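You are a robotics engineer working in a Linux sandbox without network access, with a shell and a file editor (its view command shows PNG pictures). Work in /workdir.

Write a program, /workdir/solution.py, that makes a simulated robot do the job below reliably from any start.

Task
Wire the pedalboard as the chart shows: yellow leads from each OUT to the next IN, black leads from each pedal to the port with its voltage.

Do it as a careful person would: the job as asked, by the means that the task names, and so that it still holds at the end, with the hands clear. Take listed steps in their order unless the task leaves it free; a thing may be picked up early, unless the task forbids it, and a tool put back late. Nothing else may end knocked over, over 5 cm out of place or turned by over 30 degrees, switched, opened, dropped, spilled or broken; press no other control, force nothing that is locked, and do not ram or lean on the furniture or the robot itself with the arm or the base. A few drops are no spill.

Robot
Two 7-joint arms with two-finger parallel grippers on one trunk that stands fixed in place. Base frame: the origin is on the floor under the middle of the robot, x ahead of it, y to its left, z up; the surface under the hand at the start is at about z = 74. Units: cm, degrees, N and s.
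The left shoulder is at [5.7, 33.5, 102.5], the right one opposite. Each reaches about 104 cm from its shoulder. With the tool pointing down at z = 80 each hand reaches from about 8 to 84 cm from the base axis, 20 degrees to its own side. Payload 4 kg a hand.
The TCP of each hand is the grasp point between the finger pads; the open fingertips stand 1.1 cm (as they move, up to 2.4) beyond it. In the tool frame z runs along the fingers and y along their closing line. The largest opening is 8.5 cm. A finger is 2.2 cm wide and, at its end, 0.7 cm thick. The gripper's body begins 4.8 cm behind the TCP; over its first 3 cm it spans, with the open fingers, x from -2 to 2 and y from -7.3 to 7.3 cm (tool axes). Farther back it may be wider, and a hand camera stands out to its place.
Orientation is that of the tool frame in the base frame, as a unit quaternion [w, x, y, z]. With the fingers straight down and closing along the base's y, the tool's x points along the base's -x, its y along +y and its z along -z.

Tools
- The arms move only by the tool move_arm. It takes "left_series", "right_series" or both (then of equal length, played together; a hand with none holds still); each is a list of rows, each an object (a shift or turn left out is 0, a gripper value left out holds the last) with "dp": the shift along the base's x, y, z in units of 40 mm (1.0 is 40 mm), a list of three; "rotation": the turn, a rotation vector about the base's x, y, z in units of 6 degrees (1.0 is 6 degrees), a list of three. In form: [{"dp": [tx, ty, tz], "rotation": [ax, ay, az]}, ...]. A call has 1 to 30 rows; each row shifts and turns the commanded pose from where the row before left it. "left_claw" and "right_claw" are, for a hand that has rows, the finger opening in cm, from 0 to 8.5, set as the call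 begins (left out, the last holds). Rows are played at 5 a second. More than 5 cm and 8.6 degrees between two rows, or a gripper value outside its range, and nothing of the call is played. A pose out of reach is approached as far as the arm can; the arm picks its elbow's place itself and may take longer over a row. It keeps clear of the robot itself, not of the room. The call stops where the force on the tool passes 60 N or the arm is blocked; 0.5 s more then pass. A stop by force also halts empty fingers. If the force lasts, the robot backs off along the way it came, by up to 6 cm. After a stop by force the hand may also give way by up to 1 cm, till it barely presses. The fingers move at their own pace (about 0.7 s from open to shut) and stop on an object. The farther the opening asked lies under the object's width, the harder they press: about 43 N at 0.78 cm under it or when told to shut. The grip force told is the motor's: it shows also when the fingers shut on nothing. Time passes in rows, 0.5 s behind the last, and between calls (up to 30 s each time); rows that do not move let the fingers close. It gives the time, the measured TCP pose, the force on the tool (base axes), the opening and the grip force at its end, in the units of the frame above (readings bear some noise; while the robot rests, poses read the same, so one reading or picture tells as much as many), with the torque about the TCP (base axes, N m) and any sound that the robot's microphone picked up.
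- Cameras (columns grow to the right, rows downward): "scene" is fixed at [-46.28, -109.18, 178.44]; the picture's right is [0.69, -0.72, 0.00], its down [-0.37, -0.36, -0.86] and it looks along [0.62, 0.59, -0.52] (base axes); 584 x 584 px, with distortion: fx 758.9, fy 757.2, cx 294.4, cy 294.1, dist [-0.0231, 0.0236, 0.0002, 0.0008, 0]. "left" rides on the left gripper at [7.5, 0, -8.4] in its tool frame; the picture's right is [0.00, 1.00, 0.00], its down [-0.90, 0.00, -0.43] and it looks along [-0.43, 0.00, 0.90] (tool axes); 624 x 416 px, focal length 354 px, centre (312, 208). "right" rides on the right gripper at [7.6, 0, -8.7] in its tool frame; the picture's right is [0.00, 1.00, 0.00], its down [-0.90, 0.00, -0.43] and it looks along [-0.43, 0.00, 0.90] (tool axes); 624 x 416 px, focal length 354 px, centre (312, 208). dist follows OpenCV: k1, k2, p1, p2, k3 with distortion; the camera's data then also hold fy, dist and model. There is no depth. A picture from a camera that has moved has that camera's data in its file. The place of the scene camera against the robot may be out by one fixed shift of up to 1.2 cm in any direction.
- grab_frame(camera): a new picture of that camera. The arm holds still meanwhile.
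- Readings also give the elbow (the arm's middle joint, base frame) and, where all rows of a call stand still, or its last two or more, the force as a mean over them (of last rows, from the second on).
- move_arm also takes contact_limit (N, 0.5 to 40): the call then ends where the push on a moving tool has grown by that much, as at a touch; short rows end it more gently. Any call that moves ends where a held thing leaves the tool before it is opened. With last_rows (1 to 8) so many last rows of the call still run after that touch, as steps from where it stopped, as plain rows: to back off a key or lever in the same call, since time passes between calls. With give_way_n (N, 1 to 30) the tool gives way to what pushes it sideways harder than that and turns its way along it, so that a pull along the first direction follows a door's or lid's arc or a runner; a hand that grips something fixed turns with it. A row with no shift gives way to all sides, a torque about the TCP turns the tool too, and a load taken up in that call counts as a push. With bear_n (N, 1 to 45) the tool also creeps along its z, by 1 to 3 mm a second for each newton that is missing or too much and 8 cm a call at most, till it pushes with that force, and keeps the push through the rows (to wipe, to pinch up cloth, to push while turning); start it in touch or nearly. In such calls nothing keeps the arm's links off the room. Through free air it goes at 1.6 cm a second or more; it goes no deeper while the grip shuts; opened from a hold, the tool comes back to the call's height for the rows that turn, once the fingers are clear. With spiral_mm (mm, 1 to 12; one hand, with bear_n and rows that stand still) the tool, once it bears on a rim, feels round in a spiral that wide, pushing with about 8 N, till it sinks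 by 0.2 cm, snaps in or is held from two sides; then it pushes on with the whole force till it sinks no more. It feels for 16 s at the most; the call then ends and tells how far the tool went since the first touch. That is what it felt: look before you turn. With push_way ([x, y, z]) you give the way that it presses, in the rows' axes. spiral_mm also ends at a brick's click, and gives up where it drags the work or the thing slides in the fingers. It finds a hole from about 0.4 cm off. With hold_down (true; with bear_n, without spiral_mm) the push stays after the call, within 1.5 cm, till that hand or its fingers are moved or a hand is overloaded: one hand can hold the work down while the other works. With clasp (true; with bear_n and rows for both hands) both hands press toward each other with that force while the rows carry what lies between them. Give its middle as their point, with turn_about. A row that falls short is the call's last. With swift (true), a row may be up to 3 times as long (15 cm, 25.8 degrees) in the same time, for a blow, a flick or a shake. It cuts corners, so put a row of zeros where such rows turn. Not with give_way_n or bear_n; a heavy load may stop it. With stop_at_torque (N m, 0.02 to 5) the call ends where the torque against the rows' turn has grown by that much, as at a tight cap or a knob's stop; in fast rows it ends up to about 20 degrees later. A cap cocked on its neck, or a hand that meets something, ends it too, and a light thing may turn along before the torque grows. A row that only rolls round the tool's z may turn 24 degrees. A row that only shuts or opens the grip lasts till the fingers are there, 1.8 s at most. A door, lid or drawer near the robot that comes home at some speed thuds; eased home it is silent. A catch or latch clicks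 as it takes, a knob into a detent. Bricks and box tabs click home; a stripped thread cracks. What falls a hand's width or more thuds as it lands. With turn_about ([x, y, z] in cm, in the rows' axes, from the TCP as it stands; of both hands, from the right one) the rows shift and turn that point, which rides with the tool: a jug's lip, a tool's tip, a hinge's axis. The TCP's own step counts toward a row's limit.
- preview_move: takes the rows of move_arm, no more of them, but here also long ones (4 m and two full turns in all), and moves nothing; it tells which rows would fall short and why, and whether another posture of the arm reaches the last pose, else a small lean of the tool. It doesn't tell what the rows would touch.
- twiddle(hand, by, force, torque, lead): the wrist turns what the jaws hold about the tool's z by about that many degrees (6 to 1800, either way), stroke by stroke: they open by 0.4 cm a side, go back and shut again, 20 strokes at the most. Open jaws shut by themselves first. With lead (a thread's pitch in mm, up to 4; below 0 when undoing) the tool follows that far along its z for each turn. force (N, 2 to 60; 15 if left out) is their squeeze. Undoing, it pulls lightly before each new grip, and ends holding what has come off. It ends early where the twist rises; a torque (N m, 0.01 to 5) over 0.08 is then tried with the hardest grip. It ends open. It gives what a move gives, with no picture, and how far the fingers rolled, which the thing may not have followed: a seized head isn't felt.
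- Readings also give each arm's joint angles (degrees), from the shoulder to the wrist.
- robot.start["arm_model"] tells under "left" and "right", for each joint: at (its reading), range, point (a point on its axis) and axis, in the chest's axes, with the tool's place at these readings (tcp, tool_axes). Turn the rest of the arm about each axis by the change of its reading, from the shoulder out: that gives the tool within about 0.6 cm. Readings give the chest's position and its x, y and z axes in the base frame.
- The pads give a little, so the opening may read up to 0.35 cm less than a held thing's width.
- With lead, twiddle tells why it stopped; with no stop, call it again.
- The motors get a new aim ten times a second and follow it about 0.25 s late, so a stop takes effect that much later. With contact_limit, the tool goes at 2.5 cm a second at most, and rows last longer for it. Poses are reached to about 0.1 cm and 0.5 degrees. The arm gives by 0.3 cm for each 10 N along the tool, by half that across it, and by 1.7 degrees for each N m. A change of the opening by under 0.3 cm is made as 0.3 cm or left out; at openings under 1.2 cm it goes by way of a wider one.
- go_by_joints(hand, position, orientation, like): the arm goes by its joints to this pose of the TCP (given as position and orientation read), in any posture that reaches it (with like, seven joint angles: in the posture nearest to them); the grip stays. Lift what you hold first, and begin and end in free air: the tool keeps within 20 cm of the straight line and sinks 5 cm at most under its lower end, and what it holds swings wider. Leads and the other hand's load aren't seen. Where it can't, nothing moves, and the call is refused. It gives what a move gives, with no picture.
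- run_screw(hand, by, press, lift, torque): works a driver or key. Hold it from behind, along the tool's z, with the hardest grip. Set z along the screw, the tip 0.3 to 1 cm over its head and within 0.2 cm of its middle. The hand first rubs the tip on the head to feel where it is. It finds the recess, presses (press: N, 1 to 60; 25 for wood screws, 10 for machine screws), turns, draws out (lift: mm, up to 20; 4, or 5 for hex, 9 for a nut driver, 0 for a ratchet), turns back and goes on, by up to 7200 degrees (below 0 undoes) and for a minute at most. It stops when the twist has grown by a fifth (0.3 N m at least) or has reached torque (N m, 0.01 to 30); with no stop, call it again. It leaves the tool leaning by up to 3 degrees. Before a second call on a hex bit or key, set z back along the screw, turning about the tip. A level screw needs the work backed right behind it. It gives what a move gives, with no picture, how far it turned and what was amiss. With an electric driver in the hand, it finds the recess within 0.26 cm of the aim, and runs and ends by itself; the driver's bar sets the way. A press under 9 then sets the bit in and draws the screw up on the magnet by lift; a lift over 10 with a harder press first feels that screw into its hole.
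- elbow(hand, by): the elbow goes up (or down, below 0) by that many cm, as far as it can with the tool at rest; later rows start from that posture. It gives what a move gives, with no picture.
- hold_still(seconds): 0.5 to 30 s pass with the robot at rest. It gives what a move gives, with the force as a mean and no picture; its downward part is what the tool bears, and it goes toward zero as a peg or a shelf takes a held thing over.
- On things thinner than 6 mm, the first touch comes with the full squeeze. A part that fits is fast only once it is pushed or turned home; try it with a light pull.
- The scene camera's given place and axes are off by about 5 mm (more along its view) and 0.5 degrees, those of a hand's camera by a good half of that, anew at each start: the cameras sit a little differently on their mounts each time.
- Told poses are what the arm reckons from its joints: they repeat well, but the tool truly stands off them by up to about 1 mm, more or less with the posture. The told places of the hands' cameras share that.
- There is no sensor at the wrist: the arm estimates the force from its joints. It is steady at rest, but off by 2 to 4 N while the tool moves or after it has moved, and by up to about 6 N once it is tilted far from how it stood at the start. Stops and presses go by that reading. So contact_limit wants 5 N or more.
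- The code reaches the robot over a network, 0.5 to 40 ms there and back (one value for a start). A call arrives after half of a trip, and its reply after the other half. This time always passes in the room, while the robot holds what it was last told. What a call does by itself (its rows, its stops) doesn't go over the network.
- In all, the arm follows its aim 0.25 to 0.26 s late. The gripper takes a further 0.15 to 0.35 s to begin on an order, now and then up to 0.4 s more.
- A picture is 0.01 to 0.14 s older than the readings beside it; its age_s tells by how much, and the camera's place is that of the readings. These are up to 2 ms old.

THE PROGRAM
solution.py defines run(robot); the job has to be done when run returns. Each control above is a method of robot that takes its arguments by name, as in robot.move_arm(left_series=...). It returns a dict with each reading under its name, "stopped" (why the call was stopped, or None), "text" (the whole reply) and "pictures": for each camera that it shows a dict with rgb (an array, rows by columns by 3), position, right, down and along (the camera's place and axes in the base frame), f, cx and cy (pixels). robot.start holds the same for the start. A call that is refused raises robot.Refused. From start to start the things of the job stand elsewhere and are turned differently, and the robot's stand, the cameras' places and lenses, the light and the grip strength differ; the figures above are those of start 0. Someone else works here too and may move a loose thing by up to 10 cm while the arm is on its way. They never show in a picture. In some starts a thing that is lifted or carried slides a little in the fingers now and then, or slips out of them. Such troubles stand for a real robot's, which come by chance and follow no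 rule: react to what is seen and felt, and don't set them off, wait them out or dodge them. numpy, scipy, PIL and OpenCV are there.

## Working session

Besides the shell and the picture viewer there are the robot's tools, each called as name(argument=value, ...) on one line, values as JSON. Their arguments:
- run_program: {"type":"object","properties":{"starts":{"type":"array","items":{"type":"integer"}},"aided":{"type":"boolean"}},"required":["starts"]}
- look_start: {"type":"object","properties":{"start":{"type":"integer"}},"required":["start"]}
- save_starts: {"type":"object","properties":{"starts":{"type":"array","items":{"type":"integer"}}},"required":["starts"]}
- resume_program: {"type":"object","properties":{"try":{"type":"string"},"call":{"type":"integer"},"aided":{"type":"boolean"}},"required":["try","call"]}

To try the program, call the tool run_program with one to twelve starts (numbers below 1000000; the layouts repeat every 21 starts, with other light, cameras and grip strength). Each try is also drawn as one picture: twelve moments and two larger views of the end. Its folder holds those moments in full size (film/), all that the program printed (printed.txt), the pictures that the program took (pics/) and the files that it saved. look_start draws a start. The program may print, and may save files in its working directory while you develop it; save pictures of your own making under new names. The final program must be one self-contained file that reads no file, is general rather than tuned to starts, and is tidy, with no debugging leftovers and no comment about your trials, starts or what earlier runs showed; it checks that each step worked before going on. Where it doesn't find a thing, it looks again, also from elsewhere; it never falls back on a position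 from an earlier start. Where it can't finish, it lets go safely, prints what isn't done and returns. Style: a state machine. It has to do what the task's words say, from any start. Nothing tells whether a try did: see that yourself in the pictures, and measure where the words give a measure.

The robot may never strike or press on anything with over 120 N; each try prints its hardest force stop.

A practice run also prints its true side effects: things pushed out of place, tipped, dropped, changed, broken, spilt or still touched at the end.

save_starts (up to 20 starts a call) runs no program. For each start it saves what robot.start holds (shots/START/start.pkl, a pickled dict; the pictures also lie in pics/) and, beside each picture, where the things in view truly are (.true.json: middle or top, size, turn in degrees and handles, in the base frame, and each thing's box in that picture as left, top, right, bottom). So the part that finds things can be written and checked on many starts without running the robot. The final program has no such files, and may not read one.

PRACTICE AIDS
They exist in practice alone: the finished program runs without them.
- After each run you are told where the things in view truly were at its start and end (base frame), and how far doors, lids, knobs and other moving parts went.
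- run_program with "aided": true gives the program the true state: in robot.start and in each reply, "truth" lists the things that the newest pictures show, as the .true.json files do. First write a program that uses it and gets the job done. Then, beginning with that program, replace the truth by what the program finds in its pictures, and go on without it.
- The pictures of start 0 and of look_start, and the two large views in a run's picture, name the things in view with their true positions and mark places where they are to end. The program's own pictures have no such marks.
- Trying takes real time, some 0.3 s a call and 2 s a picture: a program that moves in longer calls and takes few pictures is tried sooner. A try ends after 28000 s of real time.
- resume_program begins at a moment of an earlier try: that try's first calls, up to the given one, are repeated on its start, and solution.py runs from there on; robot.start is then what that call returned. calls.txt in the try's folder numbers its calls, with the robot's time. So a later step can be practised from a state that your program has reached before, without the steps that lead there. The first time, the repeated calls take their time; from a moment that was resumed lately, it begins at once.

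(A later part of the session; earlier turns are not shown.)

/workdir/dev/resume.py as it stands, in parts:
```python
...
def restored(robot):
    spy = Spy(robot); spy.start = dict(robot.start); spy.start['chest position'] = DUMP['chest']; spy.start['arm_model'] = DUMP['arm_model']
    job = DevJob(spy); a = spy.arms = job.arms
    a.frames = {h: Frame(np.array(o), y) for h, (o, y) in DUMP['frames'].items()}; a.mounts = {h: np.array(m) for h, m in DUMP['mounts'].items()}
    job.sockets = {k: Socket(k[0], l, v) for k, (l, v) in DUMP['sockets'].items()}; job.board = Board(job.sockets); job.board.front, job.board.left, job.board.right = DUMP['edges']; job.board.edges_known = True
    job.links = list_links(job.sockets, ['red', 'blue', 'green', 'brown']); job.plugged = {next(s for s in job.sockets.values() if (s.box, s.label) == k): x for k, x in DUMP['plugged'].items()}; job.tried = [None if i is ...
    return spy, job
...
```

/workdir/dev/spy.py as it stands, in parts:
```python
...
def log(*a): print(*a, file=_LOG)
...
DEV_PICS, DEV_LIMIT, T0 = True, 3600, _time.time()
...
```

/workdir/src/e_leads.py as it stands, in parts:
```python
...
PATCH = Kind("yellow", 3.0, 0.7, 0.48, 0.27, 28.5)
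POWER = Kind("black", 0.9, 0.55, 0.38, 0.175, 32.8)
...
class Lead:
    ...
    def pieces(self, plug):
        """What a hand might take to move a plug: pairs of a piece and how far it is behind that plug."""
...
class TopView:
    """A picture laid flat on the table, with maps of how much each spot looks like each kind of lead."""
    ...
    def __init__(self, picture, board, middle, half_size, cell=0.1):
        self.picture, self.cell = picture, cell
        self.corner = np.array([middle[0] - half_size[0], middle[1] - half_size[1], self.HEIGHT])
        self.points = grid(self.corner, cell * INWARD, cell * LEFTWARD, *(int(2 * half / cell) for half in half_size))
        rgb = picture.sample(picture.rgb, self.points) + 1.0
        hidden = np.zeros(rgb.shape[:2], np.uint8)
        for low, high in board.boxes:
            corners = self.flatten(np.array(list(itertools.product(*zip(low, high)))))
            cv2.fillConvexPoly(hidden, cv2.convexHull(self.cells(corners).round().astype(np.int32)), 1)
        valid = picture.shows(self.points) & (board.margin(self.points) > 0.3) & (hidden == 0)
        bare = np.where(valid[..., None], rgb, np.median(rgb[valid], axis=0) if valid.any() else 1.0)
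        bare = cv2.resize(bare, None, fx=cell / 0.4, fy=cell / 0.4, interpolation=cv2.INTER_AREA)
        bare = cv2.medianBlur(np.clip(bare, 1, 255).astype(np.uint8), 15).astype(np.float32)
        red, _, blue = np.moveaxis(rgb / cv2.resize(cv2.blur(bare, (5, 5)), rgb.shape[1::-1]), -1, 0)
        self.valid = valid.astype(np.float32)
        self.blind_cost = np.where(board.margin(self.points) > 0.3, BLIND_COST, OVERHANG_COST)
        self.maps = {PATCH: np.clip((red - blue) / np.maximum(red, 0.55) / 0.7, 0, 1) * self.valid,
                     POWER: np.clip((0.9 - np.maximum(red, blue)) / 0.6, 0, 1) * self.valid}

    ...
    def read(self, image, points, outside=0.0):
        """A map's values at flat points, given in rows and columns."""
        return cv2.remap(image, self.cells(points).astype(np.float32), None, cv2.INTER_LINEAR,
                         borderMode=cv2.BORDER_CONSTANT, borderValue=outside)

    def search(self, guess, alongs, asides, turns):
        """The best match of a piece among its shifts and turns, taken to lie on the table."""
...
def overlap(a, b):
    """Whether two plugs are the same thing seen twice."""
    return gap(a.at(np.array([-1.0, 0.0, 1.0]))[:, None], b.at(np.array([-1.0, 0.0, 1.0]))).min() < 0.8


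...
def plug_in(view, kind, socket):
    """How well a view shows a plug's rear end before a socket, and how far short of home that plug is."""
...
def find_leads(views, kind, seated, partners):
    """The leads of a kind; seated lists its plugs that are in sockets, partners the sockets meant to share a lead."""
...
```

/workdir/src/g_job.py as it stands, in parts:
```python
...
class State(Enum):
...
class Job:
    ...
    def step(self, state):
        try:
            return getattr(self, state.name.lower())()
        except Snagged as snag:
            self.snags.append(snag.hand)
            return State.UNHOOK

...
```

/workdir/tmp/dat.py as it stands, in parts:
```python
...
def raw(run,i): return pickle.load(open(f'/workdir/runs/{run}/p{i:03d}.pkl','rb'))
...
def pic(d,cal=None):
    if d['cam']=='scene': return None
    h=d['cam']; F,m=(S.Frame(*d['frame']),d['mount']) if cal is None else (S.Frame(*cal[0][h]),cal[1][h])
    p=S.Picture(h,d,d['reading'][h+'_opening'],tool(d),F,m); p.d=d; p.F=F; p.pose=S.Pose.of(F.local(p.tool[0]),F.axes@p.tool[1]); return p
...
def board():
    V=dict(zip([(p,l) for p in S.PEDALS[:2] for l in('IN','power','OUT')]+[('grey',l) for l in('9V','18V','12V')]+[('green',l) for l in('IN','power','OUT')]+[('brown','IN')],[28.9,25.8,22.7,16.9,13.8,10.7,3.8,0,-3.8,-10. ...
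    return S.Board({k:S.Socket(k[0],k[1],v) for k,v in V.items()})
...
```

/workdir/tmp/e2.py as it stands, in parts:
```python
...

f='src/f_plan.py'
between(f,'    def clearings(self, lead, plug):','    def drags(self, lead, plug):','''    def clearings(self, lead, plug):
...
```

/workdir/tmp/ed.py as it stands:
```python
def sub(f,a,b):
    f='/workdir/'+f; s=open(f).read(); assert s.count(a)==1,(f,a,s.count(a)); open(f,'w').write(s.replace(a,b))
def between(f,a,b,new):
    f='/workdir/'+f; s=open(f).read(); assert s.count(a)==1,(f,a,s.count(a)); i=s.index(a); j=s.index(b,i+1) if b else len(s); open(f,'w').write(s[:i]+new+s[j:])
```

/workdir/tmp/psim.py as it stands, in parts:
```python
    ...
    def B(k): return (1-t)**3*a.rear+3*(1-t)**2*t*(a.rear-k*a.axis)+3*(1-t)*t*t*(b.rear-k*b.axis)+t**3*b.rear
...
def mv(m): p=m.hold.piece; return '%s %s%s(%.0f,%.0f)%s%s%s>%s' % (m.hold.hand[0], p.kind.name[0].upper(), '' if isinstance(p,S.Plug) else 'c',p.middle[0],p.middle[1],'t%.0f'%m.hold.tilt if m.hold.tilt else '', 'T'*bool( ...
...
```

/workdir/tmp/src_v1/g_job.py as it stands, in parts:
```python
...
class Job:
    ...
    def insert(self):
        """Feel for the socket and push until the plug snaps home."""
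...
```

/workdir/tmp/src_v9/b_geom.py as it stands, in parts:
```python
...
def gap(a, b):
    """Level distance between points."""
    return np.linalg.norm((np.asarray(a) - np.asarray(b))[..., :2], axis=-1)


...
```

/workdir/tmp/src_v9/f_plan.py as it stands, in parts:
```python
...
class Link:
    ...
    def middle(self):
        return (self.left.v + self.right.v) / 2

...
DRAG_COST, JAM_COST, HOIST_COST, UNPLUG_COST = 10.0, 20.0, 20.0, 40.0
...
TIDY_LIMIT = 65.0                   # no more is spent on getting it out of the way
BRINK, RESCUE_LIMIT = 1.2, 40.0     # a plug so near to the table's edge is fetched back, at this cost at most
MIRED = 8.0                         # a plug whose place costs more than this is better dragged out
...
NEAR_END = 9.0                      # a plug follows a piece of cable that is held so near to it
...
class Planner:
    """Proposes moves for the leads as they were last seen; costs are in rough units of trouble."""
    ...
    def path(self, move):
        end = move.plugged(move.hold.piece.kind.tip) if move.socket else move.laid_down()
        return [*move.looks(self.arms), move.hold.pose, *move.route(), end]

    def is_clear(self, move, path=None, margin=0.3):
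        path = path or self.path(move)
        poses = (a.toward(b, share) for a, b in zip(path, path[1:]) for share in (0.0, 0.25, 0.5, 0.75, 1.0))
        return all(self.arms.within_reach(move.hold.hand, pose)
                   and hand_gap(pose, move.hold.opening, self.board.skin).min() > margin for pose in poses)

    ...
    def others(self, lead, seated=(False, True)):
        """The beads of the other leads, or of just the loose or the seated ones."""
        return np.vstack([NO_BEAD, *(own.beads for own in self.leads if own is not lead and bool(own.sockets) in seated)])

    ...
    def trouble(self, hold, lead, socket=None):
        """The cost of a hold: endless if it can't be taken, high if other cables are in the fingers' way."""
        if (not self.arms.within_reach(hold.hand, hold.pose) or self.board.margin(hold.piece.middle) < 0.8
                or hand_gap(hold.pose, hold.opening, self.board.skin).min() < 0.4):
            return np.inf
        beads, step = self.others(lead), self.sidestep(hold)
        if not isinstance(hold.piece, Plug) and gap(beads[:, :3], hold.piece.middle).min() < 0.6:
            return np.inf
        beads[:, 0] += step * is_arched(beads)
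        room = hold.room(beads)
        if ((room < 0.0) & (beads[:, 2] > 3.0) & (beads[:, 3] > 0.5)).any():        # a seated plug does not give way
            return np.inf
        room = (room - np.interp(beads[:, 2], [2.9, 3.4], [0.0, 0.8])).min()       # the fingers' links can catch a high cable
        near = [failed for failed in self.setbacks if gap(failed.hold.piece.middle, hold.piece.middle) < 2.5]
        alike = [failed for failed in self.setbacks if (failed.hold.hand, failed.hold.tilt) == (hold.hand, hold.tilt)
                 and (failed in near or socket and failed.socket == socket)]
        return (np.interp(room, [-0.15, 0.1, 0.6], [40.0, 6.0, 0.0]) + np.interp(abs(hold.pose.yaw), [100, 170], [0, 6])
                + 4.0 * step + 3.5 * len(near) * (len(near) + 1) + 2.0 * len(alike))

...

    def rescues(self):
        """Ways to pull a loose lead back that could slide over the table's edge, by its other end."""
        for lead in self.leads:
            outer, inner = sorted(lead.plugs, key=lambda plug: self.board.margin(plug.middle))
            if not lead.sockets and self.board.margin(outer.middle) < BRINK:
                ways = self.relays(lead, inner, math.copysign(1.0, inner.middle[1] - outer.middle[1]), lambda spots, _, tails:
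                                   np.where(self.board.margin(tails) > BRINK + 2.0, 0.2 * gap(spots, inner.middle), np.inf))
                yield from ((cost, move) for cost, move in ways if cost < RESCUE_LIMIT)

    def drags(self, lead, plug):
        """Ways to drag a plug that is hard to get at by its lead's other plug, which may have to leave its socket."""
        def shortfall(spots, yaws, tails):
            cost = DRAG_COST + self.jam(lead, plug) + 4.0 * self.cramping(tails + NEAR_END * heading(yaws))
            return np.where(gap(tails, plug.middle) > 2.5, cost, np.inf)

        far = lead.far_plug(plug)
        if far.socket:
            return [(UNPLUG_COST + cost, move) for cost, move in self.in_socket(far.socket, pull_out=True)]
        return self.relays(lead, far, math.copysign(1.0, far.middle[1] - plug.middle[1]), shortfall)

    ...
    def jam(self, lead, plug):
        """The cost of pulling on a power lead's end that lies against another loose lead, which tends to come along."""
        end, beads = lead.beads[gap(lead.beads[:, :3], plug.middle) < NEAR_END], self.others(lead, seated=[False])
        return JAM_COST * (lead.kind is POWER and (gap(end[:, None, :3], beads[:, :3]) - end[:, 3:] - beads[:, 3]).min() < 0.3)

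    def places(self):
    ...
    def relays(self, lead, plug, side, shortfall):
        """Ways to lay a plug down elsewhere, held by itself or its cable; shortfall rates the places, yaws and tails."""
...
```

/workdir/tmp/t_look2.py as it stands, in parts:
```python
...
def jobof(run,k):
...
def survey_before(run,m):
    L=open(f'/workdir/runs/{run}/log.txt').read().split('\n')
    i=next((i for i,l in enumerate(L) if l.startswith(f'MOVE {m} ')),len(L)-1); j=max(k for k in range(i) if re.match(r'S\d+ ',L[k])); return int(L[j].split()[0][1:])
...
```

```bash
cd /workdir && cat tmp/t_look2.py | head -50; cat tmp/rs.py; cat tmp/ed.py; sed -n 200,412p src/e_leads.py
```

```text
"""why LOOK failed: replays the LOOK pictures of each failed LOOK"""
import sys,re,types; sys.path.insert(0,'/workdir/tmp')
from dat import *
from t_look import truth
from dataclasses import replace
def jobof(run,k):
    D=pickle.load(open(f'/workdir/runs/{run}/s{k:03d}.pkl','rb'))
    st={'arm_model':D['arm_model'],'chest position':D['chest']}
    job=S.Job(types.SimpleNamespace(start=st)); a=job.arms
    a.frames={h:S.Frame(np.array(o),y) for h,(o,y) in D['frames'].items()}; a.mounts=D['mounts']
    job.sockets={k:S.Socket(k[0],l,v) for k,(l,v) in D['sockets'].items()}; B=job.board=S.Board(job.sockets); B.front,B.left,B.right=D['edges']; B.edges_known=True
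    job.links=S.list_links(job.sockets,['red','blue','green','brown'])
    so=lambda k:k and next(s for s in job.sockets.values() if (s.box,s.label)==tuple(k))
    job.plugged={so(k):x for k,x in D['plugged'].items()}
    K={k.name:k for k in S.KINDS}
    leads=[S.Lead(K[l['plugs'][0]['kind']],[S.Plug(K[p['kind']],p['middle'],p['yaw'],p['pitch'],p['match'],so(p['socket'])) for p in l['plugs']],l['course']) for l in D['leads']]
    job.tried=[None if i is None else job.links[i] for i in D['tried']]
    job.planner=S.Planner(a,B,leads,job.made,job.setbacks); job.D=D
    return job
def survey_before(run,m):
    L=open(f'/workdir/runs/{run}/log.txt').read().split('\n')
    i=next((i for i,l in enumerate(L) if l.startswith(f'MOVE {m} ')),len(L)-1); j=max(k for k in range(i) if re.match(r'S\d+ ',L[k])); return int(L[j].split()[0][1:])
if __name__=='__main__':
  for run in sys.argv[1:]:
    T=open(f'runs/{run}/log.txt').read().split('MOVE ')[1:]
    for t in T:
        if 'LOOK -> LET_GO' not in t: continue
        g=re.match(r'(\d+) (\w+) (\w+) (Plug|Piece)\((\S+) (\S+) (\S+) y(\S+) p.*?tilt(\S+) turn(\S+) roll(\S+)',t)
        if not g: continue
        P=[int(x) for x in re.findall(r'pic (\d+)',t[:t.index('LOOK -> LET_GO')])]; job=jobof(run,survey_before(run,int(g[1])))
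        kind=S.PATCH if g[3]=='yellow' else S.POWER; piece=getattr(S,g[4])(kind,np.array([float(g[5]),float(g[6]),float(g[7])]),float(g[8])); p0=piece
        views=[];si=[]
        for i in P:
            views.append(S.TopView(pic(raw(run,i)),job.board,piece.middle,(9.,9.),cell=0.06)); piece=views[-1].search(piece,np.arange(-2.4,2.5,.3) if g[4]=='Plug' else [0.0],np.arange(-3,3.1,.2),range(-24,25,8)); si.append(piece)
        s='%s/%s %s %s search %s'%(run[14-5:],g[1],g[4],p0.middle.round(1),[round(float(x.match),2) for x in si])
        if len(P)==2:
            f=S.fit_piece(S.triangulate(views,si),views); s+=' free %s y%.0f p%.0f m%.2f'%(f.middle.round(2),f.yaw,f.pitch,f.match)
            if f.middle[2]<f.radius+0.45 and f.pitch>-8: f=S.fit_piece(f,views[1:],lying=True); s+=' flat m%.2f'%f.match
            h=S.Hold(g[2],f,float(g[9]),float(g[10]),float(g[11])); s+=' gap %.2f reach %.1f'%(S.hand_gap(h.pose,h.opening,job.board.skin).min(),job.arms.slack(g[2],h.pose.place,h.pose.axes[:,2]))
            tr=truth(views[1].picture,f) if g[4]=='Plug' else None
            if tr: s+=' TRUE %s h%.2f p%d'%(tr[0].round(2)[:2],tr[3],tr[2])
        print(s,P)
import sys,os; sys.path.insert(0,'/workdir/tmp')
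from t_look2 import survey_before
os.system(f'python3 /workdir/dev/resume.py {sys.argv[1]} {survey_before(sys.argv[1],int(sys.argv[2]))} /workdir/dev/x7.py')
def sub(f,a,b):
    f='/workdir/'+f; s=open(f).read(); assert s.count(a)==1,(f,a,s.count(a)); open(f,'w').write(s.replace(a,b))
def between(f,a,b,new):
    f='/workdir/'+f; s=open(f).read(); assert s.count(a)==1,(f,a,s.count(a)); i=s.index(a); j=s.index(b,i+1) if b else len(s); open(f,'w').write(s[:i]+new+s[j:])
                         borderMode=cv2.BORDER_CONSTANT, borderValue=outside)

    def search(self, guess, alongs, asides, turns):
        """The best match of a piece among its shifts and turns, taken to lie on the table."""
        along, across = guess.surroundings(0.2)
        model = replace(guess, middle=np.zeros(3), yaw=0.0, pitch=0.0).render(
            100 * UP, unit(np.stack([along, across, np.full_like(along, -100)], -1)), 0.15)
        ahead, aside, yaws = (values.ravel() for values in np.meshgrid(alongs, asides, guess.yaw + np.asarray(turns)))
        forward, sideways = heading(yaws), heading(yaws + 90.0)
        middles = self.flatten(guess.middle) + ahead[:, None] * forward + aside[:, None] * sideways
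        points = middles[:, None] + along[:, None] * forward[:, None] + across[:, None] * sideways[:, None]
        match = likeness(model, self.read(self.maps[guess.kind], points), self.read(self.valid, points), across)
        best = np.argmax(match - 0.01 * (ahead ** 2 + aside ** 2))
        return replace(guess, middle=self.flatten(middles[best], guess.radius), yaw=yaws[best], pitch=0.0, match=match[best])

    def plugs(self, kind):
        """What looks like loose plugs of a kind, best first."""
        thick = cv2.GaussianBlur(self.maps[kind], (0, 0), 0.4 / self.cell)
        peaks = (thick > 0.5) & (thick == cv2.dilate(thick, np.ones((int(1.2 / self.cell) | 1,) * 2, np.uint8)))
        found, kept = [], []
        for spot in self.points[peaks][np.argsort(-thick[peaks])[:40]]:
            if not any(gap(spot, self.flatten(plug.middle)) < 1.6 and plug.match > 0.92 for plug in found):
                plug = self.search(Plug(kind, spot, 0.0), np.arange(-1.2, 1.3, 0.4), (-0.3, 0.0, 0.3), range(-180, 180, 10))
                if plug.match > 0.6:
                    found.append(fit_piece(plug, [self], lying=True))
        for plug in sorted(found, key=lambda plug: -plug.match):
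            if plug.match > 0.7 and not any(overlap(plug, better) for better in kept):
                kept.append(plug)
        return kept

    def trace(self, plug):
        """Smooth ways along the cable from a plug: for each cm the places, bearings, costs and parents, best first."""
        kind = plug.kind
        sight = np.maximum(self.maps[kind] / (0.7 if kind is PATCH else 0.55), 0.6 * self.maps[KINDS[kind is PATCH]])
        miss = np.where(self.valid, 3.0 * (1 - np.minimum(sight, 1)) ** 2, self.blind_cost).astype(np.float32)
        turns, asides = np.arange(-30.0, 31.0, 6.0), np.array([0.0, 0.2, -0.2, 0.4, -0.4, 0.6, -0.6])
        places = self.flatten(plug.rear) + asides[:, None] * heading(plug.yaw + 90.0)
        steps = [(places, np.full(7, plug.yaw + 180.0), (asides / 0.4) ** 2, None)]
        for _ in range(int(kind.cable_length) + 8):
            places, bearings, costs, _ = steps[-1]
            bearings = bearings[:, None] + turns
            ahead = heading(bearings)
            costs = costs[:, None] + (turns / 22.0) ** 2 + sum(
                self.read(miss, places[:, None] + share * ahead, BLIND_COST) for share in (0.5, 1.0)) / 2
            places, bearings, costs = (places[:, None] + ahead).reshape(-1, 3), bearings.ravel(), costs.ravel()
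            order = np.argsort(costs)
            cells = np.floor(np.column_stack([places[order, :2] / 0.25, bearings[order] / 12.0])) @ [1e6, 1e3, 1.0]
            best = order[np.sort(np.unique(cells, return_index=True)[1])[:400]]
            steps.append((places[best], bearings[best], costs[best], best // len(turns)))
        return steps

    def course(self, steps, step, index, plugs):
        """The traced way that ends at a step's state, raised where it runs up to seated plugs."""
        points = []
        for places, _, _, parents in steps[step::-1]:
            points.append(places[index])
            index = index if parents is None else parents[index]
        flat, radius = np.array(points[::-1]), plugs[0].kind.cable_radius
        rise = np.zeros(step + 1)
        for plug, away in zip(plugs, (np.arange(step + 1.0), np.arange(step, -1.0, -1))):
            rise = np.maximum(rise, bool(plug.socket) * np.cos(np.minimum(away, 16.0) * np.pi / 32) ** 2)
        course = self.flatten(flat, radius + rise * (SOCKET_H - radius))
        if len(plugs) == 2 and all(plug.socket for plug in plugs):      # a loop stands out from its plugs and sags
            for _ in range(3):
                course = self.flatten(flat, np.maximum(SOCKET_H - ((course[:, 0] + BODY + RELIEF) / 7.4) ** 2, radius))
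        return course


def overlap(a, b):
    """Whether two plugs are the same thing seen twice."""
    return gap(a.at(np.array([-1.0, 0.0, 1.0]))[:, None], b.at(np.array([-1.0, 0.0, 1.0]))).min() < 0.8


def fit_piece(guess, views, lying=False):
    """The piece's pose that best explains the views; a lying piece is taken to be flat on the table."""
    if lying:
        guess = replace(guess, middle=views[0].flatten(guess.middle, guess.radius), pitch=0.0)
    along, across = guess.surroundings(1.2 * views[0].cell)
    around = guess.at(along) + across[:, None] * heading(guess.yaw + 90.0)
    patches = [(view, unit(around - view.picture.eye), view.read(view.maps[guess.kind], view.flatten(around)[None])[0],
                view.read(view.valid, view.flatten(around)[None])[0]) for view in views]

    def pose(values):
        rise, pitch = (0.0, 0.0) if lying else values[4:]
        return replace(guess, middle=guess.middle + [values[1], values[2], rise], yaw=guess.yaw + 10 * values[3],
                       pitch=guess.pitch + 10 * pitch)

    def misfit(values):
        piece = pose(values)
        return np.concatenate([*(((1 + values[0]) * piece.render(view.picture.eye, rays, 1.4 * view.cell) - seen) * weight
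                                 for view, rays, seen, weight in patches), 0.1 * values])

    fitted = pose(least_squares(misfit, np.zeros(4 if lying else 6), loss="cauchy", f_scale=0.3, max_nfev=12).x)
    return replace(fitted, match=min(likeness(fitted.render(view.picture.eye, rays, 1.4 * view.cell), seen, weight, across)
                                     for view, rays, seen, weight in patches))


def plug_in(view, kind, socket):
    """How well a view shows a plug's rear end before a socket, and how far short of home that plug is."""
    points = grid(socket.mouth + 1.3 * LEFTWARD, -0.1 * INWARD, -0.1 * LEFTWARD, 80, 27)
    seen, shown = (view.read(image, view.flatten(points)) for image in (view.maps[kind], view.valid))
    points, seen = points[shown > 0.99], seen[shown > 0.99]
    rays, fits = unit(points - view.picture.eye), [(0.0, 0.0)]
    for short, yaw in itertools.product(np.arange(-0.3, kind.tip, 0.1), np.arange(-6.0, 6.1, 1.5)):
        plug = Plug.seated(kind, socket, short, yaw)
        near = np.abs(points[:, 0] - plug.at(-BODY / 2)[0]) < 1.5
        if near.sum() > 400:
            fits.append((likeness(plug.render(view.picture.eye, rays[near], 0.08), seen[near], np.ones(near.sum()),
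                                  points[near, 1] - socket.v), short))
    return max(fits)


def slide_of(plug, picture):
    """How far ahead of its expected place a held plug is, by the front rim of its body; 0 if that doesn't show."""
    ahead, around = np.arange(-1.4, 1.41, 0.04), np.linspace(-0.8, 0.8, 15)
    back = np.outer(np.cos(around), heading(plug.yaw, plug.pitch + 90.0)) + np.outer(np.sin(around), heading(plug.yaw + 90.0))
    colours = picture.sample(picture.rgb, plug.at(BODY / 2 - 0.1 + ahead)[:, None] + plug.radius * back).mean(1) + 8.0
    strength = colours[:, :2].min(1) / colours[:, 2] if plug.kind is PATCH else 1.0 / colours.max(1)
    fall = np.convolve(np.log(strength), [-1, -1, -1, 0, 1, 1, 1], "valid") / 3
    rim = np.argmax(fall * np.exp(-ahead[3:-3] ** 2 / 2))
    return ahead[3 + rim] if fall[rim] > 0.25 else 0.0


def triangulate(views, pieces):
    """A piece that was found flat in each of two views, at the height where both agree."""
    heights = np.arange(pieces[0].radius, 7.0, 0.1)
    first, second = (view.flatten(piece.middle, heights) for view, piece in zip(views, pieces))
    best = np.abs((first - second) @ heading(pieces[1].yaw + 90.0)).argmin()
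    return replace(pieces[1], middle=second[best])


def rise_over(lead, crossed, steep, slanting):
    """How much higher a cable lies than one that it crosses: in the slanting view the upper one shifts inward."""
    middles, inward = lead.alongside(crossed)
    offsets, spreads, slants = np.arange(-2.2, 2.21, 0.1), [], []
    for view in (steep, slanting):
        points = view.flatten(middles[:, None] + offsets[:, None] * INWARD)
        share = np.maximum(view.read(view.maps[lead.kind], points) - 0.3, 1e-6)
        share /= share.sum(1, keepdims=True)
        spreads.append(np.sqrt(share @ offsets ** 2 - (share @ offsets) ** 2))
        slants.append((middles[:, 0].mean() - view.picture.eye[0]) / view.picture.eye[2])
    weights = np.clip(inward, -0.4, 0.4)
    weights -= weights.mean()
    return 2.0 * weights @ (spreads[1] - spreads[0]) / np.abs(weights).sum() / (slants[1] - slants[0])


def join(view, steps, start, end):
    """The cheapest traced way from one plug to another: its cost, and the lead."""
    seated = bool(start.socket) + bool(end.socket)
    length, spread = start.kind.cable_length + 1.5 * seated, 1.2 + seated
    goal, best = view.flatten(end.rear), (np.inf, 0, 0)
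    for step in range(int(length - 3 * spread), len(steps)):
        places, bearings, costs, _ = steps[step]
        offset = goal - places
        ahead = np.clip(offset @ end.axis, -0.5, 0.5)
        total = (costs + (gap(offset, ahead[:, None] * end.axis) / (0.5 if end.socket else 0.35)) ** 2
                 + (wrap(bearings - end.yaw) / 25.0) ** 2 + ((step + ahead - length) / spread) ** 2)
        best = min(best, (total.min(), step, total.argmin()))
    return best[0], Lead(start.kind, [start, end], view.course(steps, *best[1:], [start, end]))


def bridge(plugs, views, traces):
    """The cheapest way to join two plugs' traces across a kink that neither can follow: its cost, and the lead."""
    (first, first_way, first_cost), (second, second_way, second_cost) = (
        [np.array([step[part][0] for step in steps]) for part in range(3)] for steps in traces)
    missing = plugs[0].kind.cable_length - np.add.outer(np.arange(len(first)), np.arange(len(second)))
    leap, bend = gap(first[:, None], second), wrap(first_way[:, None] - second_way - 180.0)
    total = np.where((missing > leap - 1.0) & (leap < 6.0),
                     first_cost[:, None] + second_cost + KINK_COST + np.abs(missing) + (bend / 35.0) ** 2, np.inf)
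    a, b = (view.course(steps, step, 0, [plug])
            for plug, view, steps, step in zip(plugs, views, traces, np.unravel_index(total.argmin(), total.shape)))
    between = np.linspace(a[-1], b[-1], int(gap(a[-1], b[-1])) + 2)[1:-1]
    return total.min(), Lead(plugs[0].kind, list(plugs), np.vstack([a, between, b[::-1]]))


def find_leads(views, kind, seated, partners):
    """The leads of a kind; seated lists its plugs that are in sockets, partners the sockets meant to share a lead."""
    sightings = [(plug.match - 0.004 * gap(plug.middle, view.picture.eye), plug)
                 for view in views for plug in view.plugs(kind)]
    plugs = list(seated)
    for _, plug in sorted(sightings, key=lambda sighting: -sighting[0]):
        if len(plugs) < 9 and not any(overlap(plug, known) for known in plugs):
            plugs.append(plug)
    traces = {(plug, view): view.trace(plug) for plug in plugs for view in views if view.picture.shows(plug.rear)}

    def worth(plug):
        return 100.0 if plug.socket else 20.0 + 80.0 * (plug.match - 0.9)

    options = []
    for a, b in itertools.combinations(plugs, 2):
        ways = [join(view, traces[start, view], start, end)
                for view in views for start, end in ((a, b), (b, a)) if (start, view) in traces]
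        nearest = [min((view for view in views if (plug, view) in traces), default=None,
                       key=lambda view: gap(view.picture.eye, plug.middle)) for plug in (a, b)]
        if None not in nearest:
            ways.append(bridge((a, b), nearest, [traces[pair] for pair in zip((a, b), nearest)]))
        if ways:
            cost, lead = min(ways, key=lambda way: way[0])
            options.append((cost - worth(a) - worth(b) - 12.0 * ({a.socket, b.socket} in partners), lead))
    for (plug, view), steps in traces.items():
        step = int(kind.cable_length)
        course = view.course(steps, step, 0, [plug])
        yaw = bearing(course[-1] - course[-3])
        unseen = Plug(kind, course[-1] + (RELIEF + BODY / 2) * heading(yaw), yaw, match=0.0)
        options.append((steps[step][2][0] + 6.0 - worth(plug), Lead(kind, [plug, unseen], course)))
    options = [option for option in options if option[0] < 0]
    best_cost, best = 0.0, []
    for chosen in itertools.chain.from_iterable(itertools.combinations(options, count) for count in (1, 2, 3)):
        used = [plug for _, lead in chosen for plug in lead.plugs]
        cost = sum(cost for cost, _ in chosen)
        if cost < best_cost and len(set(used)) == len(used):
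            best_cost, best = cost, [lead for _, lead in chosen]
    return best
```

```bash
cd /workdir && cp tmp/src_v9/e_leads.py src/e_leads.py && python3 - <<'E'
import sys; sys.path.insert(0,'tmp')
from ed import *
between('src/f_plan.py','    def rescues(self):','    def drags(self, lead, plug):','''    def rescues(self):
        """Ways to fetch a loose lead back that could slide over the table's edge, or be shoved over it by another."""
        margin = self.board.margin
        for lead in self.leads:
            outer, inner = sorted(lead.plugs, key=lambda plug: margin(plug.middle))
            stiff, side = lead.kind is PATCH, math.copysign(1.0, inner.middle[1] - outer.middle[1])
            if lead.sockets or margin(outer.middle) > BRINK * (1 + (stiff and self.is_touched(lead, lead.beads))):
                continue
            lifts = self.relays(lead, outer, -side, lambda spots, *_: 1.5 * np.maximum(8.0 - margin(spots), 0.0))
            pulls = self.relays(lead, inner, side, lambda spots, _, tails: np.where(
                margin(tails) > BRINK + 2.0, 0.2 * gap(spots, inner.middle) + 3.0 * stiff * np.maximum(6.0 - margin(tails), 0.0), np.inf))
            for ways, risk in ((lifts, 15.0 * (not stiff)), (pulls, 15.0 * stiff)):     # a stiff lead rolls when it is pulled
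                yield from ((cost + risk, move) for cost, move in ways if cost < RESCUE_LIMIT)

''')
sub('src/f_plan.py','''        end, beads = lead.beads[gap(lead.beads[:, :3], plug.middle) < NEAR_END], self.others(lead, seated=[False])
        return JAM_COST * (lead.kind is POWER and (gap(end[:, None, :3], beads[:, :3]) - end[:, 3:] - beads[:, 3]).min() < 0.3)
''','''        return JAM_COST * (lead.kind is POWER and self.is_touched(lead, lead.beads[gap(lead.beads[:, :3], plug.middle) < NEAR_END]))

    def is_touched(self, lead, part):
        """Whether another loose lead lies against some beads of a lead."""
        beads = self.others(lead, seated=[False])
        return (gap(part[:, None, :3], beads[:, :3]) - part[:, 3:] - beads[:, 3]).min() < 0.3
''')
sub('src/f_plan.py','self.board.margin(hold.piece.middle) < 0.8','self.board.margin(hold.piece.middle) < 0.3 + hold.piece.radius')
sub('src/f_plan.py','BRINK, RESCUE_LIMIT = 1.2, 40.0 ','BRINK, RESCUE_LIMIT = 1.25, 45.0')
E
python3 dev/build.py dev/spy.py && cat > tmp/t_resc.py <<'E'
"""t_resc.py run:move ... : rescue options in real surveys"""
import sys; sys.path.insert(0,'/workdir/tmp')
from t_look2 import *
from psim import mv
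for a in sys.argv[1:]:
    run,ms=a.split(':')
    for m in ms.split(','):
        job=jobof(run,survey_before(run,int(m))); P=job.planner
        o=sorted(P.rescues(),key=lambda x:x[0]); print(run,m,len(o))
        for c,x in [(c,x) for c,x in o if P.is_clear(x)][:4]: print('    %.1f'%c,mv(x))
E
python3 tmp/t_resc.py 027_start25676:3,4,5 022_start105:35 023_start126:42 026_start178:1 026_start180:1 026_start181:18 023_start147:24 026_start168:1
```

```text
027_start25676 3 0
027_start25676 4 271
    11.4 l Y(-19,15)>(-12,42)
    12.1 l Y(-19,15)t12>(-12,42)
    12.1 l Y(-19,15)t-12>(-12,42)
    12.4 l Y(-19,15)T>(-12,42)
027_start25676 5 131
    32.4 l Yc(-20,10)>(-11,12)
    32.5 l Yc(-20,10)T>(-11,12)
    33.1 r Yc(-20,10)>(-13,12)
    33.3 r Yc(-20,10)T>(-13,12)
022_start105 35 80
    23.7 r Yc(-16,-15)T>(-14,-1)
    25.2 l Yc(-16,-15)t12T>(-14,-1)
    25.2 r Yc(-16,-15)t12T>(-14,-1)
    25.2 r Yc(-16,-15)t-12T>(-14,-1)
023_start126 42 8
    20.9 r B(-12,-31)R>(-9,-23)
    21.9 r B(-12,-31)TR>(-9,-23)
    27.0 r B(-12,-31)t-34T>(-9,-23)
    28.7 r B(-12,-31)t24>(-9,-23)
026_start178 1 84
    16.6 r B(-10,-9)>(-7,1)
    17.4 l B(-10,-9)t-12>(-7,1)
    17.4 r B(-10,-9)t12>(-7,1)
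    18.1 l B(-10,-9)t-24>(-7,1)
026_start180 1 0
026_start181 18 0
023_start147 24 0
026_start168 1 0
```

```bash
cd /workdir && cat > tmp/q.py <<'E'
import sys; sys.path.insert(0,'/workdir/tmp')
from t_look2 import *
from psim import mv
for run,m in (('027_start25676',5),('022_start105',35)):
    job=jobof(run,survey_before(run,m)); P=job.planner
    for lead in P.leads:
        outer,inner=sorted(lead.plugs,key=lambda p:P.board.margin(p.middle))
        if P.board.margin(outer.middle)<1.3:
            print(outer.middle,outer.match,inner.middle,[(round(b,1),round(float(P.board.margin(p.middle)),2),int(p.yaw)) for p,b in lead.pieces(outer)])
E
python3 tmp/q.py; python3 tmp/sv.py 022_start105:34,35,36,37; sed -n '/class Board/,/^def /p' src/d_board.py
```

```text
[-20.49  23.02   0.27] 0.0 [-11.78  -8.13   0.7 ] [(4.5, 0.47, 92), (6.5, 0.54, 89), (8.6, 0.4, 86), (10.6, 0.37, 95), (12.6, 0.75, 110), (14.6, 1.73, 122), (16.6, 2.79, 119), (18.6, 3.57, 110), (20.6, 4.26, 113), (22.6, 5.14, 116), (24.6, 6.02, 113), (26.6, 6.71, 110), (28.6, 7.4, 110), (np.float64(32.3), 9.02, -63)]
[-20.44 -12.59   0.7 ] 0.7539717173768815 [-10.14 -27.     0.7 ] [(4.5, 4.31, 133), (6.5, 5.62, 130), (8.6, 6.85, 121), (10.6, 7.81, 118), (12.6, 8.78, 115), (14.6, 9.55, 112), (16.6, 10.33, 112), (18.6, 11.1, 112), (20.6, 11.13, -68), (22.6, 10.42, -68), (24.6, 9.7, -68), (np.float64(0.0), 0.36, 148), (np.float64(17.7), 10.66, -70)]
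class Board:
    """The boxes' shapes around the sockets that were found, and the table's edges."""

    def __init__(self, sockets):
        self.sockets = sockets
        middles = {box: np.mean([socket.v for socket in sockets.values() if socket.box == box]) for box in FRONT_COLOURS}
        self.middle = middles[SUPPLY]
        amp = middles[AMP]
        boxes = [((0, middles[pedal] - 4.6, BOARD_H), (11, middles[pedal] + 4.6, 6.5)) for pedal in PEDALS]
        boxes += [((5, middles[pedal] - 4.0, 6.5), (11, middles[pedal] + 4.0, 8.6)) for pedal in PEDALS]
        boxes += [((0, self.middle - 6.5, BOARD_H), (11, self.middle + 6.5, 6.5)),
                  ((0, amp - 11.6, BOARD_H), (11, amp + 3.0, 14.6)), ((-1.7, amp - 10.3, 3.5), (0, amp - 4.9, 5.7))]
        right, left = min(low[1] for low, _ in boxes) - 1.4, max(high[1] for _, high in boxes) + 1.4
        boxes += [((-0.4, right, 0.4), (13, left, BOARD_H)), ((3.5, right - 2.6, 0), (9, left + 2.6, 0.8))]
        self.boxes = np.array(boxes, float)
        self.skin = np.vstack([box_skin(low, high) for low, high in self.boxes])
        self.front = self.right = self.left = None
        self.edges_known = False

    def clearance(self, points):
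        """How far points are from the nearest box."""
        points = np.asarray(points)[..., None, :]
        outside = np.maximum(np.maximum(self.boxes[:, 0] - points, points - self.boxes[:, 1]), 0.0)
        return np.linalg.norm(outside, axis=-1).min(-1)

    def margin(self, points):
        """How far points are inside the table's edges."""
        u, v = points[..., 0], points[..., 1]
        return np.minimum(u - self.front, np.minimum(v - self.right, self.left - v))

    def find_edges(self, pictures):
        """Measure how far the table goes on; False if the pictures show too little of it."""
        self.front = -10.0 - table_reach(pictures, (-10.0, self.middle - 45.0), -INWARD, 90.0 * LEFTWARD)
        self.left, self.right = (
            self.middle + side * (30.0 + table_reach(pictures, (-2.0, self.middle + side * 30.0), side * LEFTWARD,
                                                     (self.front + 3.0) * INWARD)) for side in (1.0, -1.0))
        self.edges_known = self.front < -14.0 and self.left - self.right > 90.0
        return self.edges_known


def box_skin(low, high):
```

View /workdir/tmp/v.png

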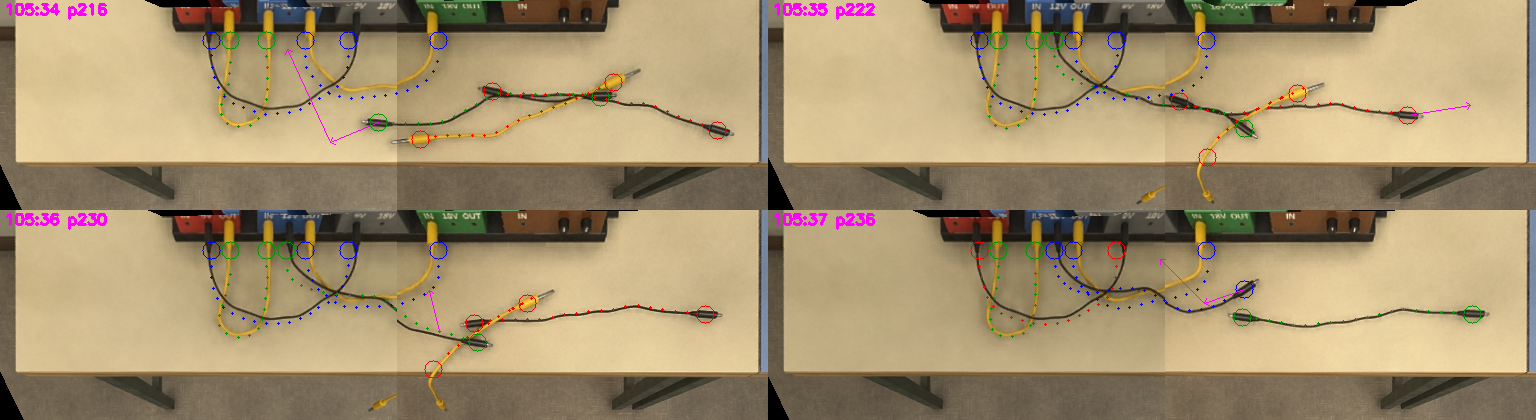

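```bash
cd /workdir && cat tmp/t_brink.py; python3 tmp/t_brink.py 2>&1 | tail -30
```

```text
import sys,glob,pickle,re; sys.path.insert(0,'/workdir/tmp')
from t_look2 import *
from psim import mv
tot=0
for run in sorted(sum([glob.glob('runs/'+a+'*') for a in sys.argv[1:]],[])):
    run=run[5:]
    for k in range(len(glob.glob(f'runs/{run}/s???.pkl'))):
        job=jobof(run,k); tot+=1; P=job.planner
        for l in P.leads:
            m=[job.board.margin(p.middle) for p in l.plugs]
            if not l.sockets and min(m)<2.3:
                o=sorted(P.rescues(),key=lambda x:x[0])
                print(run,k,l.kind.name,[(p.middle[:2].round(1).tolist(),round(float(p.match),2)) for p in l.plugs],np.round(m,1),[('%.0f'%c,mv(x)) for c,x in o[:1]],[mv(x) for x in P.ranked(o,1)])
print(tot)
0
```

```bash
cd /workdir && cat > tmp/q.py <<'E'
import sys; sys.path.insert(0,'/workdir/tmp')
from t_look2 import *
from psim import mv
def resurvey(run,m):
    L=open(f'/workdir/runs/{run}/log.txt').read().split('\n')
    i=next((i for i,l in enumerate(L) if l.startswith(f'MOVE {m} ')),len(L)-1); j=max(k for k in range(i) if re.match(r'S\d+ ',L[k]))
    k=j-1; idx=[]
    while k>=0 and not re.match(r'(LET_GO|INSPECT|READ_CHART|PLAN) ->',L[k]):
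        g=re.search(r'pic (\d+) \w+ SURVEY',L[k]); idx+=[int(g[1])] if g else []; k-=1
    job=jobof(run,survey_before(run,m)); B=job.board
    views=[S.TopView(p,B,(B.front/2+4.0,p.eye[1]),(5.0-B.front/2,47.0)) for p in (pic(raw(run,x)) for x in sorted(idx))]
    seated=[job.plug_in(s) for s in job.plugged]
    leads=[l for kind in S.KINDS for l in S.find_leads(views,kind,[p for p in seated if p.kind is kind],[l.sockets for l in job.links])]
    job.planner=S.Planner(job.arms,B,leads,[],[]); return job
if __name__=='__main__':
  for run,m in (('022_start105',35),('022_start105',36),('027_start25676',5)):
    job=resurvey(run,m); P=job.planner
    for lead in P.leads:
        outer,inner=sorted(lead.plugs,key=lambda p:P.board.margin(p.middle))
        if P.board.margin(outer.middle)<2.6:
            print(outer.middle,outer.match,inner.middle,[(round(float(b),1),round(float(P.board.margin(p.middle)),2),int(p.yaw)) for p,b in lead.pieces(outer)])
    o=sorted(P.rescues(),key=lambda x:x[0]); seen=set()
    for c,x in o:
        key=tuple(x.hold.piece.middle.round(0))
        if key not in seen and P.is_clear(x): seen.add(key); print('    %.1f'%c,mv(x))
E
python3 tmp/q.py
```

```text
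[-20.44 -12.59   0.7 ] 0.7539717173768815 [-10.14 -27.     0.7 ] [(4.5, 4.31, 133), (6.5, 5.62, 130), (8.6, 6.85, 121), (10.6, 7.81, 118), (12.6, 8.78, 115), (14.6, 9.55, 112), (16.6, 10.33, 112), (18.6, 11.1, 112), (20.6, 11.13, -68), (22.6, 10.42, -68), (24.6, 9.7, -68), (0.0, 0.36, 148), (17.7, 10.66, -70)]
    23.7 r Yc(-16,-15)T>(-14,-1)
    35.1 r Yc(-10,-27)t12T>(-4,-22)
    37.1 l Yc(-15,-16)t-44>(-14,-3)
    41.9 r Y(-10,-27)R>(-7,-60)
    45.2 r Yc(-10,-26)t-24T>(-9,-50)
    57.3 r Yc(-11,-24)t-24T>(-9,-52)
[-20.73 -11.52   0.7 ] 0.7535231070833017 [-10.01 -26.79   0.7 ] [(4.5, 3.33, 130), (6.5, 4.62, 130), (8.6, 5.83, 121), (10.6, 6.87, 124), (12.6, 7.99, 124), (14.6, 9.12, 121), (16.6, 10.06, 118), (18.6, 11.01, 118), (20.6, 11.95, 123), (22.6, 11.14, -62), (24.6, 10.33, -62), (0.0, 0.07, 136), (18.7, 10.79, -65)]
    24.5 l Yc(-17,-15)t24T>(-14,-1)
    31.9 r Yc(-10,-26)t12T>(-4,-20)
    32.9 r Yc(-10,-27)t12>(-4,-21)
    34.4 r Yc(-9,-28)t24T>(-3,-22)
    36.8 r Y(-10,-27)t24>(-4,-21)
    43.0 r Yc(-9,-27)T>(-9,-50)
    44.4 r Yc(-10,-25)>(-5,-19)
    46.1 r Yc(-11,-24)t-24T>(-8,-54)
[-20.49  23.02   0.27] 0.0 [-11.78  -8.13   0.7 ] [(4.5, 0.47, 92), (6.5, 0.54, 89), (8.6, 0.4, 86), (10.6, 0.37, 95), (12.6, 0.75, 110), (14.6, 1.73, 122), (16.6, 2.79, 119), (18.6, 3.57, 110), (20.6, 4.26, 113), (22.6, 5.14, 116), (24.6, 6.02, 113), (26.6, 6.71, 110), (28.6, 7.4, 110), (32.3, 9.02, -63)]
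    32.4 l Yc(-20,10)>(-11,12)
    33.5 l Yc(-19,9)T>(-10,10)
    34.5 l Yc(-18,7)T>(-9,8)
    35.4 l Yc(-17,5)>(-9,7)
    36.5 l Yc(-17,3)T>(-8,5)
    38.4 l Yc(-16,2)T>(-7,3)
    57.8 l Yc(-15,-0)t-44T>(-9,-20)
    59.2 r Y(-12,-8)R>(-7,-28)
```

```bash
cd /workdir && python3 - <<'E'
import sys; sys.path.insert(0,'tmp')
from ed import *
sub('src/f_plan.py','< 0.3 + hold.piece.radius','< 0.15 + hold.piece.radius')
sub('src/e_leads.py','self.picture, self.cell = picture, cell','self.picture, self.board, self.cell = picture, board, cell')
sub('src/e_leads.py','''            if plug.match > 0.7 and not any(overlap(plug, better) for better in kept):''','''            on_table = self.board.margin(plug.middle) > kind.radius     # a cable that hangs over the edge can look like a plug
            if plug.match > 0.7 and on_table and not any(overlap(plug, better) for better in kept):''')
E
python3 dev/build.py dev/spy.py && python3 tmp/q.py
```

```text
[-21.24   2.07   0.27] 0.0 [-10.14 -27.     0.7 ] [(4.5, -0.81, 85), (6.5, -0.97, 88), (8.6, -0.91, 94), (10.6, -0.55, 103), (12.6, 0.01, 112), (14.6, 1.05, 133), (16.6, 2.64, 145), (18.6, 4.23, 136), (20.6, 5.53, 124), (22.6, 6.57, 121), (24.6, 7.53, 115), (26.6, 8.39, 115), (28.6, 9.25, 115), (31.1, 10.66, -70)]
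    27.6 l Yc(-20,-12)T>(-13,-9)
    28.6 r Yc(-18,-13)T>(-12,-10)
    29.6 r Yc(-17,-15)T>(-10,-12)
    38.4 l Yc(-15,-16)t-44>(-9,-13)
    42.0 r Y(-10,-27)R>(-9,-54)
[-21.03   2.34   0.27] 0.0 [-10.01 -26.79   0.7 ] [(4.5, -0.66, 84), (6.5, -0.84, 84), (8.6, -0.92, 90), (10.6, -0.8, 99), (12.6, -0.36, 108), (14.6, 0.57, 123), (16.6, 1.85, 132), (18.6, 3.21, 132), (20.6, 4.57, 129), (22.6, 5.76, 126), (24.6, 6.96, 126), (26.6, 8.07, 120), (28.6, 9.09, 117), (31.1, 10.79, -65)]
    25.2 l Yc(-20,-12)T>(-14,-8)
    26.2 l Yc(-19,-13)T>(-13,-9)
    30.1 l Yc(-18,-15)t24T>(-11,-11)
    39.8 r Y(-10,-27)t24>(-4,-23)
[-20.49  23.02   0.27] 0.0 [-11.78  -8.13   0.7 ] [(4.5, 0.47, 92), (6.5, 0.54, 89), (8.6, 0.4, 86), (10.6, 0.37, 95), (12.6, 0.75, 110), (14.6, 1.73, 122), (16.6, 2.79, 119), (18.6, 3.57, 110), (20.6, 4.26, 113), (22.6, 5.14, 116), (24.6, 6.02, 113), (26.6, 6.71, 110), (28.6, 7.4, 110), (32.3, 9.02, -63)]
    13.3 l Yc(-20,18)>(-12,38)
    14.3 l Yc(-20,16)>(-12,36)
    32.4 l Yc(-20,10)>(-11,12)
    33.5 l Yc(-19,9)T>(-10,10)
    34.5 l Yc(-18,7)T>(-9,8)
    35.4 l Yc(-17,5)>(-9,7)
    36.5 l Yc(-17,3)T>(-8,5)
    38.4 l Yc(-16,2)T>(-7,3)
    57.8 l Yc(-15,-0)t-44T>(-9,-20)
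    59.2 r Y(-12,-8)R>(-7,-28)
```

```bash
cd /workdir && cat dev/resume.py dev/x7.py; grep -n "MOVE\b\|45\|3600" dev/spy.py | head
```

```text
"""usage: resume.py RUN SURVEY extra.py  -> solution.py = core + spy + restored state (DUMP) + extra"""
import sys,pickle,numpy as np
sys.path.insert(0,'/workdir/dev'); import build
run,k=sys.argv[1],int(sys.argv[2]); D=pickle.load(open(f'/workdir/runs/{run}/s{k:03d}.pkl','rb'))
T=lambda x:np.asarray(x).tolist()
DUMP=dict(sockets={k:(l,float(v)) for k,(l,v) in D['sockets'].items()},edges=T(D['edges']),plugged=D['plugged'],frames={h:(T(o),float(y)) for h,(o,y) in D['frames'].items()},mounts={h:T(m) for h,m in D['mounts'].items()},arm_model={h:{k:T(x) for k,x in D['arm_model'][h].items()} for h in ('left','right')},chest=T(D['chest']),tried=D['tried'],call=D['call'])
code='''
DUMP=%r
def restored(robot):
    spy = Spy(robot); spy.start = dict(robot.start); spy.start['chest position'] = DUMP['chest']; spy.start['arm_model'] = DUMP['arm_model']
    job = DevJob(spy); a = spy.arms = job.arms
    a.frames = {h: Frame(np.array(o), y) for h, (o, y) in DUMP['frames'].items()}; a.mounts = {h: np.array(m) for h, m in DUMP['mounts'].items()}
    job.sockets = {k: Socket(k[0], l, v) for k, (l, v) in DUMP['sockets'].items()}; job.board = Board(job.sockets); job.board.front, job.board.left, job.board.right = DUMP['edges']; job.board.edges_known = True
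    job.links = list_links(job.sockets, ['red', 'blue', 'green', 'brown']); job.plugged = {next(s for s in job.sockets.values() if (s.box, s.label) == k): x for k, x in DUMP['plugged'].items()}; job.tried = [None if i is None else job.links[i] for i in DUMP['tried']]
    return spy, job
'''%DUMP
open('/workdir/solution.py','w').write(build.core()+open('/workdir/dev/spy.py').read()+code+''.join(open(f).read() for f in sys.argv[3:]))
print('survey call',D['call'])
def run(robot):
    spy, job = restored(robot); state = State.SURVEY
    try:
        while state is not State.DONE: state = job.step(state)
    except Exception: log(_tb.format_exc()); print(_tb.format_exc()[-600:])
    print('moves', len(job.made), 'setbacks', len(job.setbacks), 'plugged', len(job.plugged), 'open', len(job.open_links), 'sim %.0f' % spy.last['time'], 'wall %.0f' % (_time.time() - T0))
47:        if (_time.time() - T0 > DEV_LIMIT or len(self.made) > 45) and state is State.PLAN: log('TIME LIMIT'); print('DEV TIME LIMIT'); return State.FINISH
56:        if state is State.PLAN and nxt is State.LOOK: log('MOVE %d' % len(self.tried), _mv(self.move))
63:DEV_PICS, DEV_LIMIT, T0 = True, 3600, _time.time()
```

```bash
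cd /workdir && cat > dev/x10.py <<'E'
def run(robot):
    spy, job = restored(robot); state = State.SURVEY
    try:
        while state is not State.DONE and not (state is State.PLAN and len(job.made) >= 4): state = job.step(state)
    except Exception: log(_tb.format_exc()); print(_tb.format_exc()[-600:])
    print('moves', len(job.made), 'setbacks', len(job.setbacks), 'plugged', len(job.plugged), 'open', len(job.open_links), 'sim %.0f' % spy.last['time'], 'wall %.0f' % (_time.time() - T0))
E
sed -i "s#/workdir/dev/x7.py')#/workdir/dev/'+(sys.argv[3] if len(sys.argv)>3 else 'x7.py'))#; s#{survey_before(sys.argv\[1\],int(sys.argv\[2\]))} /workdir/dev/'#{survey_before(sys.argv[1],int(sys.argv[2]))} /workdir/dev/'#" tmp/rs.py; cat tmp/rs.py; python3 tmp/rs.py 027_start25676 5 x10.py
```

```text
import sys,os; sys.path.insert(0,'/workdir/tmp')
from t_look2 import survey_before
os.system(f'python3 /workdir/dev/resume.py {sys.argv[1]} {survey_before(sys.argv[1],int(sys.argv[2]))} /workdir/dev/'+(sys.argv[3] if len(sys.argv)>3 else 'x7.py'))
survey call 159
```

resume_program(try="runs/027_start25676", call=159)

```text
start 25676: the program ran to its end; ended at 536 s after 134 calls; force stops 0; side effects: pb lead a on the floor; pb lead b on the floor; pb lead a on the floor; pb lead b on the floor; picture: runs/029_start25676/film.png
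truly, at the start (base frame, cm): patch lead middle [60.6, 27.6, 74.4]; patch plug middle [55.5, 44.1, 74.7], turned 16.0 degrees; patch plug middle [66.8, 11.4, 74.7], turned 22.0 degrees; patch lead middle [59.0, 17.3, 74.4]; patch plug middle [61.2, 34.4, 74.7], turned -9.0 degrees; patch plug middle [58.0, -0.1, 74.7], turned -1.0 degrees; patch lead middle [64.9, 18.7, 74.4]; patch plug middle [65.8, 36.0, 74.7], turned -3.0 degrees; patch plug middle [64.0, 1.3, 74.7], turned -3.0 degrees; power lead middle [55.4, -22.4, 74.3]; power plug middle [54.9, -3.8, 74.6], turned 2.0 degrees; power plug middle [55.9, -41.0, 74.6], turned 2.0 degrees; power lead middle [64.9, -34.3, 74.3]; power plug middle [67.5, -15.9, 74.6], turned -8.0 degrees; power plug middle [62.2, -52.7, 74.6], turned -8.0 degrees; power lead middle [63.6, -26.4, 74.3]
truly, at the end (base frame, cm): patch lead middle [60.2, 33.2, 74.4]; patch plug middle [62.2, 50.4, 74.7], turned -4.0 degrees; patch plug middle [56.8, 16.2, 74.7], turned -14.0 degrees; patch lead middle [60.2, -2.0, 75.8]; patch plug middle [70.2, 8.3, 78.1], turned -90.0 degrees; patch plug middle [59.1, -18.8, 74.7], turned 13.0 degrees; patch lead middle [51.6, 56.4, 0.4]; patch plug middle [44.1, 42.2, 0.7], turned 135.0 degrees; patch plug middle [50.1, 73.1, 0.7], turned -163.0 degrees; power lead middle [40.8, -50.0, 0.3]; power plug middle [47.5, -67.2, 0.6], turned -152.0 degrees; power lead middle [63.8, -37.7, 74.3]; power plug middle [67.0, -19.4, 74.6], turned -10.0 degrees; power plug middle [60.1, -55.9, 74.6], turned -13.0 degrees; power lead middle [56.4, -28.9, 74.3]; power plug middle [62.0, -12.3, 74.6], turned -49.0 degrees
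moves 4 setbacks 0 plugged 1 open 6 sim 536 wall 888
```

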